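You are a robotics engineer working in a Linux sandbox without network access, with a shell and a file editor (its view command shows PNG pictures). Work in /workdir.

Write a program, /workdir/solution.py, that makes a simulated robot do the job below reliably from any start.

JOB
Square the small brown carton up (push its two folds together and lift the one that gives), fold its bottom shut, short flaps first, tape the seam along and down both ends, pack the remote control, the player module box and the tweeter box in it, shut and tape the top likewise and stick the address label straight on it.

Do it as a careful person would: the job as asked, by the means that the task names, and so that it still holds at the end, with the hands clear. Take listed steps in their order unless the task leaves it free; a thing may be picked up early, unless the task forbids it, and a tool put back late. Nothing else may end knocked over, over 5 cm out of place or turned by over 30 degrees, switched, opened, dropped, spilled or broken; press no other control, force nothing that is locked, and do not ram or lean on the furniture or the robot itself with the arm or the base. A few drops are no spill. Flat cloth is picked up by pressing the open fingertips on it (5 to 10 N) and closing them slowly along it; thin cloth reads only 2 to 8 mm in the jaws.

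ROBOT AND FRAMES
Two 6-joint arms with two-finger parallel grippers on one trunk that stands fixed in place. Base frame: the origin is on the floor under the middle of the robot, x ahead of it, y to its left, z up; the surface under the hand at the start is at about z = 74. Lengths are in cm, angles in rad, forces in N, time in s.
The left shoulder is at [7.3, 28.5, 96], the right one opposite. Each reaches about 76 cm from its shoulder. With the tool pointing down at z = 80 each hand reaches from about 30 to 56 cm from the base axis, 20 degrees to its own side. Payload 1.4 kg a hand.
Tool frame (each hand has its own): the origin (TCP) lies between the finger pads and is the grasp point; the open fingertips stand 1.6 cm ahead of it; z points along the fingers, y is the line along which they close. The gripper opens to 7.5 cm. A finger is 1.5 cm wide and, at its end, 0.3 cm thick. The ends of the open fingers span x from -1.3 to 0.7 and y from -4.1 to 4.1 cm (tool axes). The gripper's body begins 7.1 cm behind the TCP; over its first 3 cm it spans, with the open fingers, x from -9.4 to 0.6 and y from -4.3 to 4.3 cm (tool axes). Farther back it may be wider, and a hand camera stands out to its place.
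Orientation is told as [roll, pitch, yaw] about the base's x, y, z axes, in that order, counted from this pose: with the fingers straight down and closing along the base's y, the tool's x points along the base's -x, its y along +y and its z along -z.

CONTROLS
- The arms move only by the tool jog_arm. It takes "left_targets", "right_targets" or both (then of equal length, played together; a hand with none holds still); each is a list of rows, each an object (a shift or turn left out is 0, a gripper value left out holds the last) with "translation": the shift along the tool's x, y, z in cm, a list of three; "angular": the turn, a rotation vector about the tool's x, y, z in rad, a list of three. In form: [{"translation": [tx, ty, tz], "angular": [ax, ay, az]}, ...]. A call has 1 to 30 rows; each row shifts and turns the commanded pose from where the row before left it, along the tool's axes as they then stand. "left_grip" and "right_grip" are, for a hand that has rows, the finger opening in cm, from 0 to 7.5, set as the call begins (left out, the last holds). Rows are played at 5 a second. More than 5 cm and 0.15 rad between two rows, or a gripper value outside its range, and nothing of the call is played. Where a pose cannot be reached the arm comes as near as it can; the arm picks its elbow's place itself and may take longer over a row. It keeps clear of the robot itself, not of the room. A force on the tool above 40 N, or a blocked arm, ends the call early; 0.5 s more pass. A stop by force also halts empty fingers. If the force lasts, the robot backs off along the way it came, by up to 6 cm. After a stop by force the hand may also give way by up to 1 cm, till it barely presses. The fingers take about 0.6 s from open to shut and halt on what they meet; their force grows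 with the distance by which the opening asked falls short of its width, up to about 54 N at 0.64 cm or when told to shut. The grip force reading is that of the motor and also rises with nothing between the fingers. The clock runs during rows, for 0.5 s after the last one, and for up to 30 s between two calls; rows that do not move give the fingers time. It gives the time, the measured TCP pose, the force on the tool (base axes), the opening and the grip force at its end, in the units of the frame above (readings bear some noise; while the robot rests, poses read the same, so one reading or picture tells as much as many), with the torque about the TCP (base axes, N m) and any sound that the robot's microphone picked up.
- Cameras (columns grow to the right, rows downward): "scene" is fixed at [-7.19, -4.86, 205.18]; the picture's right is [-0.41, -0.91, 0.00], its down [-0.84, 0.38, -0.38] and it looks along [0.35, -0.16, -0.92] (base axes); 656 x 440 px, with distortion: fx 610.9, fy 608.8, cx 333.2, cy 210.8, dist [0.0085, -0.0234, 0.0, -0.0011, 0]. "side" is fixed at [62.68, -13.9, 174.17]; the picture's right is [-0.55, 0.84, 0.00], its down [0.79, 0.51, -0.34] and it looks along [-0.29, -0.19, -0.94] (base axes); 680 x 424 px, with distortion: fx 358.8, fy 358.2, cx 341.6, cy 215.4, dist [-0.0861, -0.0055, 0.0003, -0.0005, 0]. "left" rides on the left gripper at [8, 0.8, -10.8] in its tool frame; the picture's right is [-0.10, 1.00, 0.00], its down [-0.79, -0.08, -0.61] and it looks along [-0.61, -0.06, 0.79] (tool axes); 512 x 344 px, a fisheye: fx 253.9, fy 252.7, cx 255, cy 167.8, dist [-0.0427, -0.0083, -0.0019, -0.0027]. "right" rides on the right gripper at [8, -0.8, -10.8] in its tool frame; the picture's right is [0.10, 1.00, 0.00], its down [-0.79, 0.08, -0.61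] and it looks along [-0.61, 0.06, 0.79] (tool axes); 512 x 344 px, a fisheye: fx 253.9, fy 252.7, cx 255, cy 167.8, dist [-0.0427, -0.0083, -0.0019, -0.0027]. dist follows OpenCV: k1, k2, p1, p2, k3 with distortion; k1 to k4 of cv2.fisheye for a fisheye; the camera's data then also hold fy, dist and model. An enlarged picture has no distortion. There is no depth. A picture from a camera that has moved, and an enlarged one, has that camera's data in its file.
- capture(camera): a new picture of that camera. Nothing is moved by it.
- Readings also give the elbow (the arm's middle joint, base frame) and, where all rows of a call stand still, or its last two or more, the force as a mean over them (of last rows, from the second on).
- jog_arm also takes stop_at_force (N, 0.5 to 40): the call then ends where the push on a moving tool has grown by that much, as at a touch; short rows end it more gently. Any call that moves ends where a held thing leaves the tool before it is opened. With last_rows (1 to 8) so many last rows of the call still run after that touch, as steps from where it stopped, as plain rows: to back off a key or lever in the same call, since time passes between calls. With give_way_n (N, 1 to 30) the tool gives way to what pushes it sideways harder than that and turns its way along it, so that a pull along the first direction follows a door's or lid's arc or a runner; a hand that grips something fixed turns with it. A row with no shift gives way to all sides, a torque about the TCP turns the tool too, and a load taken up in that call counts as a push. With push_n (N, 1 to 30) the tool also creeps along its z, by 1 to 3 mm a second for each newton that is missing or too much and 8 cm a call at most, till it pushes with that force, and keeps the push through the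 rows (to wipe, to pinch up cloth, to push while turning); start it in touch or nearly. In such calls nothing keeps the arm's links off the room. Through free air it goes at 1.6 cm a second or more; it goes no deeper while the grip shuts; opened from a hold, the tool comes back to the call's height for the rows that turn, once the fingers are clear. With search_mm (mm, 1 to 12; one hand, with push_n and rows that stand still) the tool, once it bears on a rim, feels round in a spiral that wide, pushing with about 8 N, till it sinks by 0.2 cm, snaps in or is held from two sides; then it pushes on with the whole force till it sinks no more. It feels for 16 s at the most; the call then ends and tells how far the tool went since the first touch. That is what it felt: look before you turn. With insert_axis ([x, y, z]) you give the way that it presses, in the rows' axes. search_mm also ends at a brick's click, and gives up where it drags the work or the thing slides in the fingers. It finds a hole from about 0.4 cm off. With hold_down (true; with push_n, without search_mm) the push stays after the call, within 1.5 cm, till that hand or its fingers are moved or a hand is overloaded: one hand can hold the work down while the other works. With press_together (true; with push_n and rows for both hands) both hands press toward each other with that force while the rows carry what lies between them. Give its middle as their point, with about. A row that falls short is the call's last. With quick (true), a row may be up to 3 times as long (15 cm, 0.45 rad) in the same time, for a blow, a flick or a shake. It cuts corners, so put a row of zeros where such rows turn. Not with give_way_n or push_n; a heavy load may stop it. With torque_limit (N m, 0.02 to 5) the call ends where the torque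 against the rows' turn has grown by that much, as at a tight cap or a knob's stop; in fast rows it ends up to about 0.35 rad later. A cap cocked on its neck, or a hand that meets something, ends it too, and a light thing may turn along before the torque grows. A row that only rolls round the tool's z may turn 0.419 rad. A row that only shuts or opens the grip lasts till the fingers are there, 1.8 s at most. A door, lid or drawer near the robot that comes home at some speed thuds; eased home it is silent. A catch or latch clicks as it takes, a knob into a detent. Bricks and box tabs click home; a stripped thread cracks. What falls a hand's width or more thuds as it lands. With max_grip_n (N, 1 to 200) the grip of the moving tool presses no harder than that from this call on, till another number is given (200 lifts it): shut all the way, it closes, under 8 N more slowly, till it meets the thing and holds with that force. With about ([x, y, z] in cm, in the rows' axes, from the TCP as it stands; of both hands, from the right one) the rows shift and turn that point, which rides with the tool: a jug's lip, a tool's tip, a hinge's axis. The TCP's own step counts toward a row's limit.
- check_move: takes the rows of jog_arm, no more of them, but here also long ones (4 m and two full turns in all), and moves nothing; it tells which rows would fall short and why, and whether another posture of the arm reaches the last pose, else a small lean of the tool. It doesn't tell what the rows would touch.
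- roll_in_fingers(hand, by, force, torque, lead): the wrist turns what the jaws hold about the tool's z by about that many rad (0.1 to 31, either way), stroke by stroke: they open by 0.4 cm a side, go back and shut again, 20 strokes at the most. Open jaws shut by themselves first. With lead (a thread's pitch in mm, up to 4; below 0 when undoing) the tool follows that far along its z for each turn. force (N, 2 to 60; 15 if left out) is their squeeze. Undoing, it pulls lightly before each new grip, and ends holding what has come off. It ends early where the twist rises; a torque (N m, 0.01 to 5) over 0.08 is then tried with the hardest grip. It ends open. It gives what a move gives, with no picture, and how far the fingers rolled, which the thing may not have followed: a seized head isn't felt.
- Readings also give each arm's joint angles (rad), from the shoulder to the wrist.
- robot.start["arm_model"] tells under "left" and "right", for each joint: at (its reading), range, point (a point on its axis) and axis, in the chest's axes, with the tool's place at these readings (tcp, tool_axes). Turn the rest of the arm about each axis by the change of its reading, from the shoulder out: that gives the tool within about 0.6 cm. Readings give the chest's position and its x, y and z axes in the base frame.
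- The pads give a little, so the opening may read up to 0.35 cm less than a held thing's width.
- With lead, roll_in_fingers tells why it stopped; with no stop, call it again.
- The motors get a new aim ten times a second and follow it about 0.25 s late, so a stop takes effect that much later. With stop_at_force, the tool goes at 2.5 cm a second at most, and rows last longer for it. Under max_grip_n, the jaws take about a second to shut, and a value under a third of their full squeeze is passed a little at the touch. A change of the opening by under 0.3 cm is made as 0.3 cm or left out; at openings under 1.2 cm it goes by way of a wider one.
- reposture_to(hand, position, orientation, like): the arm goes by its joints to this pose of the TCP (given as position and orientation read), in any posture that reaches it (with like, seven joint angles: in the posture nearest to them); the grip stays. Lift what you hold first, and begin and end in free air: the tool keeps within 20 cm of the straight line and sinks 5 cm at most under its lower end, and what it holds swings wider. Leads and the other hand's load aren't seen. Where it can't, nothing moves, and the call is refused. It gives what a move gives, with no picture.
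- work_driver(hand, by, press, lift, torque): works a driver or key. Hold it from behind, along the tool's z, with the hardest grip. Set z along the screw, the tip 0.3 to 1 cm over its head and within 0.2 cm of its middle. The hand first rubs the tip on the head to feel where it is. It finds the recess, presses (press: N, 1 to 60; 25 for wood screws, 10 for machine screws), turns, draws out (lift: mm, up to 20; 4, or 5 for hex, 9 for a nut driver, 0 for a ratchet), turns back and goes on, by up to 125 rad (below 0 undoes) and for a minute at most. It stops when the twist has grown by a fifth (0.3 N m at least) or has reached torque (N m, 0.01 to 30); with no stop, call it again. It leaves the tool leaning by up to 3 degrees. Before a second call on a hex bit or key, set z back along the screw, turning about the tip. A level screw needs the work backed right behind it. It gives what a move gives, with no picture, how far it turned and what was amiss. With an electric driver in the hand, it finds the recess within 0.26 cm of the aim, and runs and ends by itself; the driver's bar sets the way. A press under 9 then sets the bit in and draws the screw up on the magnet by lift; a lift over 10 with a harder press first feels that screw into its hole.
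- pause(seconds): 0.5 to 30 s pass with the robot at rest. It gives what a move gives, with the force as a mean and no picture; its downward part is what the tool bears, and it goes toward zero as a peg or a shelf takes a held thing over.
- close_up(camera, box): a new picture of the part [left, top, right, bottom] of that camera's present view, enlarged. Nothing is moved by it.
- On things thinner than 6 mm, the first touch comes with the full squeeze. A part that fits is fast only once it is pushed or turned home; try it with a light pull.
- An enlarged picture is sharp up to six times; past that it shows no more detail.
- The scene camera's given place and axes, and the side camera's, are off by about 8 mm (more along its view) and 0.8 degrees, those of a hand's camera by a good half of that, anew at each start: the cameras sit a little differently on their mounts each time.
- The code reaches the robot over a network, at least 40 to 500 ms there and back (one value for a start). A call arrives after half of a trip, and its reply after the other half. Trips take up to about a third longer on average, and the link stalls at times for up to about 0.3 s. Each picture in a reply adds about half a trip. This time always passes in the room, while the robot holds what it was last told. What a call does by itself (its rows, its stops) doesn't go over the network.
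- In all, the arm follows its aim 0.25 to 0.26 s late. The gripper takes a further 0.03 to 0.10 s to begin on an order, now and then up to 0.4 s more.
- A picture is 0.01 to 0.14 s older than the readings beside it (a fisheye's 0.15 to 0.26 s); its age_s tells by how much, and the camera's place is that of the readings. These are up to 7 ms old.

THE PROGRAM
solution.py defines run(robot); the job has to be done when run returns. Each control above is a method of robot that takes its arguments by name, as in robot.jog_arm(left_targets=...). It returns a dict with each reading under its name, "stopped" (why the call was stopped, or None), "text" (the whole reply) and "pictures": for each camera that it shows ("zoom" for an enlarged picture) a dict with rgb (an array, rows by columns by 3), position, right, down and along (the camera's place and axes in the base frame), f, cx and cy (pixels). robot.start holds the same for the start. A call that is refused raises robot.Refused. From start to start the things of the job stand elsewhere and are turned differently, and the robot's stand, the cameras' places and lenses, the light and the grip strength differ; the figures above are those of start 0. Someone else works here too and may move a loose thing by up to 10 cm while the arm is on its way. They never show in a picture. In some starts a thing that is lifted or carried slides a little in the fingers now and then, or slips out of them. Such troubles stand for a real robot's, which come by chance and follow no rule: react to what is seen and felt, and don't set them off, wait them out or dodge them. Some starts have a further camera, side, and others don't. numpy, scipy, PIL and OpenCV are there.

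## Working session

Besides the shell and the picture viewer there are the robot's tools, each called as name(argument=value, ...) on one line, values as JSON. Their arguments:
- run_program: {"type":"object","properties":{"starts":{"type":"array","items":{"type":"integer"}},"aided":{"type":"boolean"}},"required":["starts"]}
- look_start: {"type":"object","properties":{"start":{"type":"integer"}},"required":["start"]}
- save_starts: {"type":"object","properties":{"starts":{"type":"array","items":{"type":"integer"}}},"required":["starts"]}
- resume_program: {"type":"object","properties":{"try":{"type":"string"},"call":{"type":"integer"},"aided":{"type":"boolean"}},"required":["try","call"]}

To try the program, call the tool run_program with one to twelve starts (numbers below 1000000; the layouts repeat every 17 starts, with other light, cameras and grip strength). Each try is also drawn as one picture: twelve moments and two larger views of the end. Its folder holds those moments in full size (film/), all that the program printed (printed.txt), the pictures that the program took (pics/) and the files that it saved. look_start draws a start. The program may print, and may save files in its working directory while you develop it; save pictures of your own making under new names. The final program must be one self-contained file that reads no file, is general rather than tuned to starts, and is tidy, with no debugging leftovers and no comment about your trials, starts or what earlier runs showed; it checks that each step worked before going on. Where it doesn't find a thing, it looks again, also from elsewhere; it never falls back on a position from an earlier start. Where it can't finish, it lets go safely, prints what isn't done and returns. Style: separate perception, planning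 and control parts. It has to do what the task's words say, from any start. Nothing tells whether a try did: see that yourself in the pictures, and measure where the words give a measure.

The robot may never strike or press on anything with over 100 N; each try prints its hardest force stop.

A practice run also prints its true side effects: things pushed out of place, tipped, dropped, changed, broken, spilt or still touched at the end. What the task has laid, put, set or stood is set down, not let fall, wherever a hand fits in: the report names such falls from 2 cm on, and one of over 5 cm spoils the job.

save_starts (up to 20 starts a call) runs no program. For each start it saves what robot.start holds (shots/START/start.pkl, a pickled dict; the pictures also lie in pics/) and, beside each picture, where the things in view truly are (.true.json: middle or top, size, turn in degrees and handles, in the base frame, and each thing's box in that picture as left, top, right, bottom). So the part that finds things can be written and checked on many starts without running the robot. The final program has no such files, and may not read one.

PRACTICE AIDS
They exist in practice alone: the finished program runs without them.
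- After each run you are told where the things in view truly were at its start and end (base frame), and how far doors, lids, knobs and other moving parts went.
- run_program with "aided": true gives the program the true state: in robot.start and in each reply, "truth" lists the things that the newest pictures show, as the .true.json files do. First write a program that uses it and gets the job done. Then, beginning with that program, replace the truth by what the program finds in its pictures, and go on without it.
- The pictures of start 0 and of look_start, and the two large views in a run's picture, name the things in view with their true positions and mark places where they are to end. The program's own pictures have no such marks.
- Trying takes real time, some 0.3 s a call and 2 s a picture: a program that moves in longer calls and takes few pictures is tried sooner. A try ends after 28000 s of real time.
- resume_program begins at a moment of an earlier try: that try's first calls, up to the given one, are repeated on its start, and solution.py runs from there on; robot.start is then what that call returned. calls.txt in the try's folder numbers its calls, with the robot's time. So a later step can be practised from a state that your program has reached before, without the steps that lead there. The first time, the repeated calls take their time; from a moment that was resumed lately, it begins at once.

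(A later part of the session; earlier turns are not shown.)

```bash
cd /workdir && wc -l src/*.py dev/*.py && cat solution.py
```

```text
   163 src/a_geometry.py
   285 src/b_models.py
   154 src/c1_pictures.py
    98 src/c2_search.py
   191 src/c3_fit.py
    66 src/c4_eyes.py
   107 src/c5_things.py
   169 src/d1_planning.py
   382 src/d2_plans.py
   119 src/d3_places.py
   171 src/e_control.py
   165 src/f_work.py
   214 src/g_job.py
   197 dev/arm.py
    27 dev/body.py
     3 dev/build.py
    85 dev/data.py
    41 dev/dcal.py
    29 dev/dry.py
     7 dev/ed.py
    27 dev/evalfit.py
    37 dev/fake.py
   100 dev/geo.py
   128 dev/harness.py
    12 dev/hist.py
    12 dev/obs.py
     9 dev/showfit.py
  2284 dev/sol.py
  5282 total
import sys; sys.path.insert(0,'/workdir/dev')
from harness import *
G.show=('shut0','shut'); G.abort=True
def run(robot): go(robot,[('shut0',tuck),('shut',shut)],frm=('056_start13','shut'))
```

```bash
cd /workdir && cat src/a_*.py src/b_*.py
```

```text
"""Square up, fold, tape, pack and label the small brown carton with two arms.

Lengths are in cm, angles in rad, forces in N. A pose is a 4x4 matrix, and most
functions take whole stacks of them. The parts of the program are

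    geometry and models   shapes and sizes of the robot and of the things
    perception            finds the things in pictures and calibrates the arms
    planning              chooses places, hand postures and ways between them
    control               drives the soft arms along planned ways
    the job               the steps in their order, each with its check
"""
import time
from dataclasses import dataclass, field, replace
from functools import partial
from itertools import permutations, product

import cv2
import numpy as np
from scipy import ndimage
from scipy.linalg import block_diag
from scipy.sparse.csgraph import dijkstra
from scipy.spatial.transform import Rotation

# =============================================================================
# Geometry
# =============================================================================

X, Y, Z = np.eye(3)
QUARTER = np.pi / 2


def vec(x=0., y=0., z=0.):
    return np.stack(np.broadcast_arrays(x, y, z), -1).astype(float)


def norm(v):
    return np.sqrt(np.einsum('...i,...i', v, v))


def unit(v):
    return v / (norm(v)[..., None] + 1e-12)


def wrap(angle, period=2 * np.pi):
    return (angle + period / 2) % period - period / 2


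def at(point):
    """The unturned pose at a point."""
    point = np.asarray(point, float)
    pose = np.zeros(point.shape[:-1] + (4, 4)) + np.eye(4)
    pose[..., :3, 3] = point
    return pose


def shift(x=0., y=0., z=0.):
    return at(vec(x, y, z))


def turn(axis, angle):
    """A rotation about one unit axis."""
    x, y, z = axis
    cross = np.array([[0, -z, y, 0], [z, 0, -x, 0], [-y, x, 0, 0], [0, 0, 0, 0]])
    angle = np.asarray(angle, float)[..., None, None]
    return np.eye(4) + np.sin(angle) * cross + (1 - np.cos(angle)) * (cross @ cross)


def twist(six):
    """The pose for a shift followed by a rotation vector."""
    return at(six[:3]) @ turn(unit(six[3:]), norm(six[3:]))


def rotation_vector(pose):
    return Rotation.from_matrix(pose[..., :3, :3]).as_rotvec()


def origin(pose):
    return pose[..., :3, 3]


def heading(pose):
    return np.arctan2(pose[..., 1, 0], pose[..., 0, 0])


def rotate(pose, vector):
    return np.einsum('...ij,...j->...i', pose[..., :3, :3], vector)


def apply(pose, point):
    return rotate(pose, point) + origin(pose)


def inverse(pose):
    result = at(-np.einsum('...ji,...j->...i', pose[..., :3, :3], origin(pose)))
    result[..., :3, :3] = np.swapaxes(pose[..., :3, :3], -1, -2)
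    return result


def attitude(pose):
    """The rotation of a pose alone."""
    return at(-origin(pose)) @ pose


def blend(first, last, share):
    """Poses on the straight way between two."""
    share = np.asarray(share, float)
    spin = rotation_vector(inverse(first) @ last)
    return at(share[..., None] * (origin(last) - origin(first))) @ first @ turn(unit(spin), share * norm(spin))


def distance(first, last):
    """How far apart and how much turned two poses are."""
    step = inverse(first) @ last
    return norm(origin(step)), np.arccos(np.clip(np.einsum('...ii', step) / 2 - 1, -1, 1))


def grid(*ranges):
    """All combinations of the values, as one column for each range."""
    return [column.ravel() for column in np.meshgrid(*ranges, indexing='ij')]


def span(low, high, step):
    return np.linspace(low, high, int(round(abs(high - low) / step)) + 1)


class Boxes:
    """A set of cuboids, given by the poses of their middles and their sizes."""

    def __init__(self, poses=(), sizes=()):
        self.poses = np.reshape(poses, (-1, 4, 4))
        self.sizes = np.reshape(sizes, (-1, 3)).astype(float)

    def __add__(self, other):
        return Boxes(np.concatenate([self.poses, other.poses]), np.concatenate([self.sizes, other.sizes]))

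    def without(self, *numbers):
        return Boxes(np.delete(self.poses, numbers, 0), np.delete(self.sizes, numbers, 0))

    def rim_points(self):
        """Points along the upper and lower edges of the boxes."""
        steps = vec(*grid(span(-.5, .5, .25), span(-.5, .5, .5), [-.5, .5]))
        return apply(self.poses[:, None], self.sizes[:, None] * steps).reshape(-1, 3)

    def gap(self, points):
        """The distance of points from the nearest box, negative inside it."""
        flat = np.ascontiguousarray(np.reshape(points, (-1, 3)).T, np.float32)
        nearest = np.full(flat.shape[1], 99, np.float32)
        for back, size in zip(np.float32(inverse(self.poses)), np.float32(self.sizes)):
            beyond = np.abs(back[:3, :3] @ flat + back[:3, 3:]) - size[:, None] / 2
            gap = np.sqrt((np.maximum(beyond, 0) ** 2).sum(0)) + np.minimum(beyond.max(0), 0)
            nearest = np.minimum(nearest, gap)
        return nearest.reshape(np.shape(points)[:-1])

    def hide(self, eye, points):
        """Which points lie behind a box, seen from the eye."""
        hidden = np.zeros(len(points), bool)
        for back, size in zip(inverse(self.poses), self.sizes):
            start = apply(back, eye)
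            way = back[:3, :3] @ (points - eye).T + 1e-9
            near, far = (-size / 2 - start)[:, None] / way, (size / 2 - start)[:, None] / way
            enter, leave = np.minimum(near, far).max(0), np.maximum(near, far).min(0)
            hidden |= (enter < leave) & (enter < 1) & (leave > 0)
        return hidden


# =============================================================================
# Model of the robot
# =============================================================================

LEFT, RIGHT = HANDS = 'left', 'right'
SIDE = {LEFT: -1, RIGHT: 1}
OTHER = {LEFT: RIGHT, RIGHT: LEFT}
SHOULDER = {LEFT: vec(6, 30, 96), RIGHT: vec(6, -30, 96)}
TABLE_Z = 74.

# The joints: swing, shoulder, elbow, wrist pitch, wrist yaw, roll.
JOINT_LOW = np.array([-2.583, -1.536, .035, -1.536, -1.536, -2.059])
JOINT_HIGH = np.array([2.583, 2.059, 3.054, 1.536, 1.536, 2.059])
CM_PER_RAD = 12.
JOINT_AXES = np.array([Z, Y, Y, Y, X, Z])
JOINT_STIFFNESS = np.array([8000., 8000, 8000, 1000, 1000, 1000])
# The links bend too, unseen by the motors, by this share of what the joints give.
FLEX = .18
HAND_WEIGHT, HAND_BALANCE = 6.5, vec(-3, 0, -9)
LINKS = at([[0, 0, 0], [2, 0, 0], [0, 0, 26.4], [-6, 0, 24.5], [0, 0, 7.4], [0, 0, 3.55], [4.4, 0, 13.08]])

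WIDE_OPEN = 7.5
TIP = vec(-.3, 0, 1.6)
TIP_HALF = vec(.8, .3, 0)

# Balls (x, y, z, radius) that cover the arm, each in the frame of its link.
FINGER_BALLS = np.array([[-.3, .2, 1.1, .6], [-.8, .4, -.5, 1], [-.3, .6, -2.4, 1], [-2.6, .6, -2.3, 1.1],
                         [-.5, 1.2, -4.9, 1.3], [-3, 1.2, -4.7, 1.4], [-5.6, 1.2, -5.4, 1.4], [-8.1, 1.2, -6.3, 1.3]])
GRIPPER_BALLS = np.array([[x, y, -8, 1.7] for x in (-7.7, -4.4, -1) for y in (-2.9, 0, 2.9)]
                         + [[-4.4, 0, -11.8, 3.2], [-7.8, 0, -11, 1.9], [-4.4, 0, -16.6, 3.5],
                            [2, 0, -12.4, .9], [5, 0, -12.4, .9], [8.4, 0, -12, 1.9]])
LINK_BALLS = {4: np.array([[-4.5, 0, 0, 3.4]]),
              3: np.array([[0, 0, 0, 5.]]),
              2: np.array([[-6, 0, z, 3.7] for z in (18, 13, 8, 3)] + [[-2, 0, 0, 6.5]]),
              1: np.array([[0, 0, z, 4.] for z in (19, 13, 7)])}
HAND_BALLS = 2 * len(FINGER_BALLS) + len(GRIPPER_BALLS) + 2
UPPER_ARM = slice(HAND_BALLS + 5, HAND_BALLS + 8)

TRUNK = Boxes(at([[4.1, 0, 82.5], [6, 30, 92.5], [6, -30, 92.5], [-6, 0, 125]]),
              [[24.4, 86.8, 6.4], [10, 9, 15], [10, 9, 15], [9, 10, 80]])
TABLE = Boxes(shift(40, 0, TABLE_Z - 10), [300, 300, 20])


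def bearing(hand, point):
    """The direction of a point from a shoulder."""
    return np.arctan2(*(point - SHOULDER[hand])[1::-1])


def link_poses(hand, joints):
    """The poses of the six links and of the tool."""
    poses = [at(SHOULDER[hand])]
    for index, axis in enumerate(JOINT_AXES):
        poses.append(poses[-1] @ LINKS[index] @ turn(axis, joints[..., index]))
    return poses[1:] + [poses[-1] @ LINKS[6]]


def tool_pose(hand, joints):
    return link_poses(hand, joints)[6]


def solve_joints(hand, pose):
    """The joint angles for a tool pose, and how far it is within the arm's span."""
    upper, fore, crook = 26.4, np.hypot(6, 24.5), np.arctan2(6, 24.5)
    wrist = apply(pose, vec(-4.4, 0, -16.63)) - SHOULDER[hand]
    swing = np.arctan2(wrist[..., 1], wrist[..., 0])
    axes = turn(Z, -swing) @ pose
    pitch = wrap(np.arctan2(axes[..., 0, 2], axes[..., 2, 2]) - 2.35) + 2.35
    out = norm(wrist[..., :2]) - 2 - 7.4 * np.sin(pitch)
    rise = wrist[..., 2] - 7.4 * np.cos(pitch)
    length = np.hypot(out, rise)
    bend = np.arccos(np.clip((length ** 2 - upper ** 2 - fore ** 2) / (2 * upper * fore), -1, 1))
    shoulder = np.arctan2(out, rise) - np.arctan2(fore * np.sin(bend), upper + fore * np.cos(bend))
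    joints = np.stack([swing, shoulder, bend + crook, pitch - shoulder - bend - crook,
                       -np.arcsin(np.clip(axes[..., 1, 2], -1, 1)), np.arctan2(axes[..., 1, 0], axes[..., 1, 1])], -1)
    return joints, np.minimum(upper + fore - length, norm(wrist[..., :2]) - 6)


def wrench_at(pose, point, force):
    """The force and the torque (N cm) about the TCP for a force at a point of the tool."""
    torque = np.cross(rotate(pose, point), force)
    return np.concatenate([np.broadcast_to(force, torque.shape), torque], -1)


def deflection(hand, joints, wrench):
    """How far the joints give when the tool exerts a wrench."""
    poses = np.stack(link_poses(hand, joints), -3)
    force, torque = wrench[..., None, :3], wrench[..., None, 3:]
    moments = np.cross(origin(poses[..., 6:, :, :]) - origin(poses[..., :6, :, :]), force) + torque
    return (rotate(poses[..., :6, :, :], JOINT_AXES) * moments).sum(-1) / JOINT_STIFFNESS


def place_balls(pose, balls):
    centres = balls[..., :3] @ np.swapaxes(pose[..., :3, :3], -1, -2) + origin(pose)[..., None, :]
    return np.concatenate([centres, np.broadcast_to(balls[..., 3:], centres.shape[:-1] + (1,))], -1)


class Arm:
    """An arm as it truly is. Joint angles are those that its motors read.

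    Its errors are six joint offsets, its sag, and the shift and tilt of its foot.
    """
    # The readings are zeroed so that, in this posture, the joint offsets do not displace the TCP.
    ZEROED = np.array([0, .3, 1.9, np.pi - 2.2, 0, 0])

    def __init__(self, hand, errors):
        self.hand, self.errors = hand, errors
        read, true = origin(tool_pose(hand, np.array([self.ZEROED, self.ZEROED + self._offsets(self.ZEROED)])))
        self.foot = at(read) @ twist(np.r_[errors[7:12], 0]) @ at(-true)

    def _offsets(self, joints):
        weight = wrench_at(tool_pose(self.hand, joints), HAND_BALANCE, -HAND_WEIGHT * Z)
        return self.errors[:6] + (1 + self.errors[6]) * FLEX * deflection(self.hand, joints, weight)

    def pose(self, joints):
        return self.foot @ tool_pose(self.hand, joints + self._offsets(joints))

    def solve(self, pose):
        """The joint angles for a tool pose, and the least room to a limit (negative: out of reach)."""
        joints, room = solve_joints(self.hand, inverse(self.foot) @ pose)
        joints = joints - self._offsets(joints)
        return joints, np.minimum(room, CM_PER_RAD * np.minimum(joints - JOINT_LOW, JOINT_HIGH - joints).min(-1))

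    def balls(self, joints, opening, load=None):
        """Balls that cover the arm, from the fingertips to the upper arm, and then those of its load."""
        poses = link_poses(self.hand, joints + self._offsets(joints))
        finger = FINGER_BALLS + [0, opening / 2, 0, 0]
        fingers = np.stack([finger, finger * [1, -1, 1, 1]], 1).reshape(-1, 4)
        parts = [(6, fingers), (6, GRIPPER_BALLS), *LINK_BALLS.items()] + ([] if load is None else [(6, load)])
        return np.concatenate([place_balls(self.foot @ poses[link], balls) for link, balls in parts], -2)


def ball_gaps(some, others):
    """For each of some balls, the distance to the nearest of the others."""
    a, b = np.float32(some[..., :3] - vec(30, 0, 90)), np.float32(others[..., :3] - vec(30, 0, 90))
    square = (a * a).sum(-1)[..., None] + (b * b).sum(-1)[..., None, :] - 2 * a @ np.swapaxes(b, -1, -2)
    return (np.sqrt(np.abs(square)) - np.float32(others[..., None, :, 3])).min(-1) - some[..., 3]


def posture(yaw=0., tilt=0., lean=0.):
    """Fingers down with the gripper's body toward yaw, then tilted that way and leant to its left."""
    return turn(Z, yaw) @ turn(Y, -np.asarray(tilt)) @ turn(X, lean) @ turn(Y, np.pi)


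def tip_at(point, postures, tool_point=TIP):
    """Tool poses that put a point of the tool on a point."""
    return at(point) @ postures @ at(-tool_point)


def touch(point, normal, postures, tool_point=TIP):
    """Tool poses in which a fingertip just touches a surface with this outward normal."""
    lead = np.abs(rotate(inverse(postures), normal)) @ TIP_HALF
    return tip_at(point + lead[..., None] * normal, postures, tool_point)


# =============================================================================
# Models of the things
# =============================================================================

LENGTH, WIDTH, FLAP, CARD = 20., 14., 7., .36
LONG_HINGE, SHORT_HINGE = 4.82, 4.44
LID = LONG_HINGE + CARD / 2
NEAR, RIGHT_END, FAR, LEFT_END = range(4)
END = {LEFT: LEFT_END, RIGHT: RIGHT_END}
FLAT = .035


@dataclass(frozen=True)
class Carton:
    """A tube of four walls with four flaps at either mouth.

    Its x runs to the right end wall. Upright, its first four flaps are the upper
    ones; lying, they are the near ones. A flap's angle is 0 in line with its wall.
    """
    x: float
    y: float
    yaw: float
    upright: bool = False
    shear: float = QUARTER
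    flaps: tuple = (0.,) * 8

    @property
    def height(self):
        """The height of the tube's middle above the table."""
        if self.upright:
            return max(LID, LONG_HINGE + FLAP * np.cos(min(self.flaps[4::2])))
        return CARD + WIDTH / 2 * np.sin(self.shear)

    @property
    def foot(self):
        return shift(self.x, self.y, TABLE_Z) @ turn(Z, self.yaw)

    @property
    def middle(self):
        return self.foot @ shift(z=self.height)

    @property
    def top(self):
        return self.middle @ shift(z=LID)

    def walls(self):
        """The middles of the walls: x along the wall, y inward, z toward the first mouth."""
        along, across = X * LENGTH / 2, rotate(turn(Z, self.shear), X * WIDTH / 2)
        tube = self.middle @ turn(X, 0 if self.upright else QUARTER)
        return (tube @ at([-across, along, across, -along]) @ turn(Z, [0, self.shear, np.pi, np.pi + self.shear])
                @ shift(y=-CARD / 2))

    def hinges(self):
        """The middles of the eight hinges: y inward, z along the unfolded flap."""
        walls, up = self.walls(), shift(z=[LONG_HINGE, SHORT_HINGE] * 2)
        return np.concatenate([walls @ up, walls @ turn(Y, np.pi) @ up])

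    def boxes(self):
        flaps = self.hinges() @ turn(X, -np.array(self.flaps)) @ shift(z=FLAP / 2)
        return Boxes(np.concatenate([self.walls(), flaps]),
                     [[LENGTH, CARD, 2 * LONG_HINGE], [WIDTH, CARD, 2 * SHORT_HINGE]] * 2
                     + [[LENGTH - .3, CARD, FLAP], [WIDTH - .5, CARD, FLAP]] * 4)

    def placed(self, foot):
        return replace(self, x=foot[0, 3], y=foot[1, 3], yaw=heading(foot))

    def rolled(self):
        """The carton after a quarter turn that brings its near side up."""
        order = (6, 5, 4, 7, 2, 1, 0, 3) if self.upright else range(8)
        return replace(self, upright=not self.upright, flaps=tuple(self.flaps[index] for index in order))

    def folded(self, angles):
        """The same carton with some flaps at other angles."""
        return replace(self, flaps=tuple(angles.get(index, angle) for index, angle in enumerate(self.flaps)))


# The tape gun's x runs from its handle to its roller, its z out of the red hub.
GUN_LYING = shift(z=2.9)
ROLLER, ROLLER_RADIUS = vec(14.15, -5.05), 1.2
HUB, HUB_RADIUS = vec(3.7, .82, 2.25), 3.6
HANDLE_Y, HANDLE_WIDTH = -1.95, 2.2
GUN_WEIGHT, GUN_BALANCE = 4.3, vec(1.5, -.3)
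GUN_BALLS = np.array([[*ROLLER[:2], z, 1.3] for z in (-1.8, 0, 1.8)] + [[11, -2.8, 0, 2.]]
                     + [[HUB[0] + 2.7 * np.cos(a), HUB[1] + 2.7 * np.sin(a), 0, 3.] for a in np.arange(8) * np.pi / 4]
                     + [[x, HANDLE_Y, 0, 1.7] for x in (-14, -11.5, -9, -6.5, -4)])

# The things to pack: their sizes, with the jaws closing along y, and their colours.
GOODS = {'remote control': (vec(12.5, 4.2, 1.9), 'grey'),
         'player module box': (vec(10.5, 4.2, 2.8), 'green'),
         'tweeter box': (vec(5.6, 5.2, 3.6), 'blue')}


def symmetries(name):
    """The turns after which a thing can be held just as well."""
    length, width, _ = GOODS[name][0]
    return np.arange(0, 4, 1 if length < width + 1 else 2) * QUARTER


# The label's x runs from its free end onto the feeder.
LABEL, LABEL_Z = vec(10, 6.2, .04), 7.5
FEEDER, FEEDER_AHEAD = vec(11.8, 12, 7.45), 3.25

# The leaflet leans back, toward its y, from its lower edge.
LEAFLET, LEAFLET_LEAN = vec(42, .4, 29), .43


def standing(foot, size):
    """A box that stands on a pose."""
    return Boxes(foot @ shift(z=size[2] / 2), size)


def on_table(x, y, yaw):
    return shift(x, y, TABLE_Z) @ turn(Z, yaw)


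def planar(pose):
    return pose[0, 3], pose[1, 3], heading(pose)


def bulk(name, foot):
    """The room that a thing takes up on the table."""
    if name == 'leaflet':
        sides = foot @ shift(y=[0, 19.3]) @ turn(X, [-LEAFLET_LEAN, .27])
        return Boxes(sides @ shift(z=LEAFLET[2] / 2), [LEAFLET + 2] * 2)
    if name == 'label':
        return standing(foot @ shift(FEEDER_AHEAD), FEEDER) + standing(foot @ shift(z=LABEL_Z), LABEL)
    if name == 'tape gun':
        return standing(foot @ shift(6.6), vec(17.5, 12.5, 5.8)) + standing(foot @ shift(-8, HANDLE_Y), vec(15, 2.4, 4.5))
    return standing(foot, GOODS[name][0])
```

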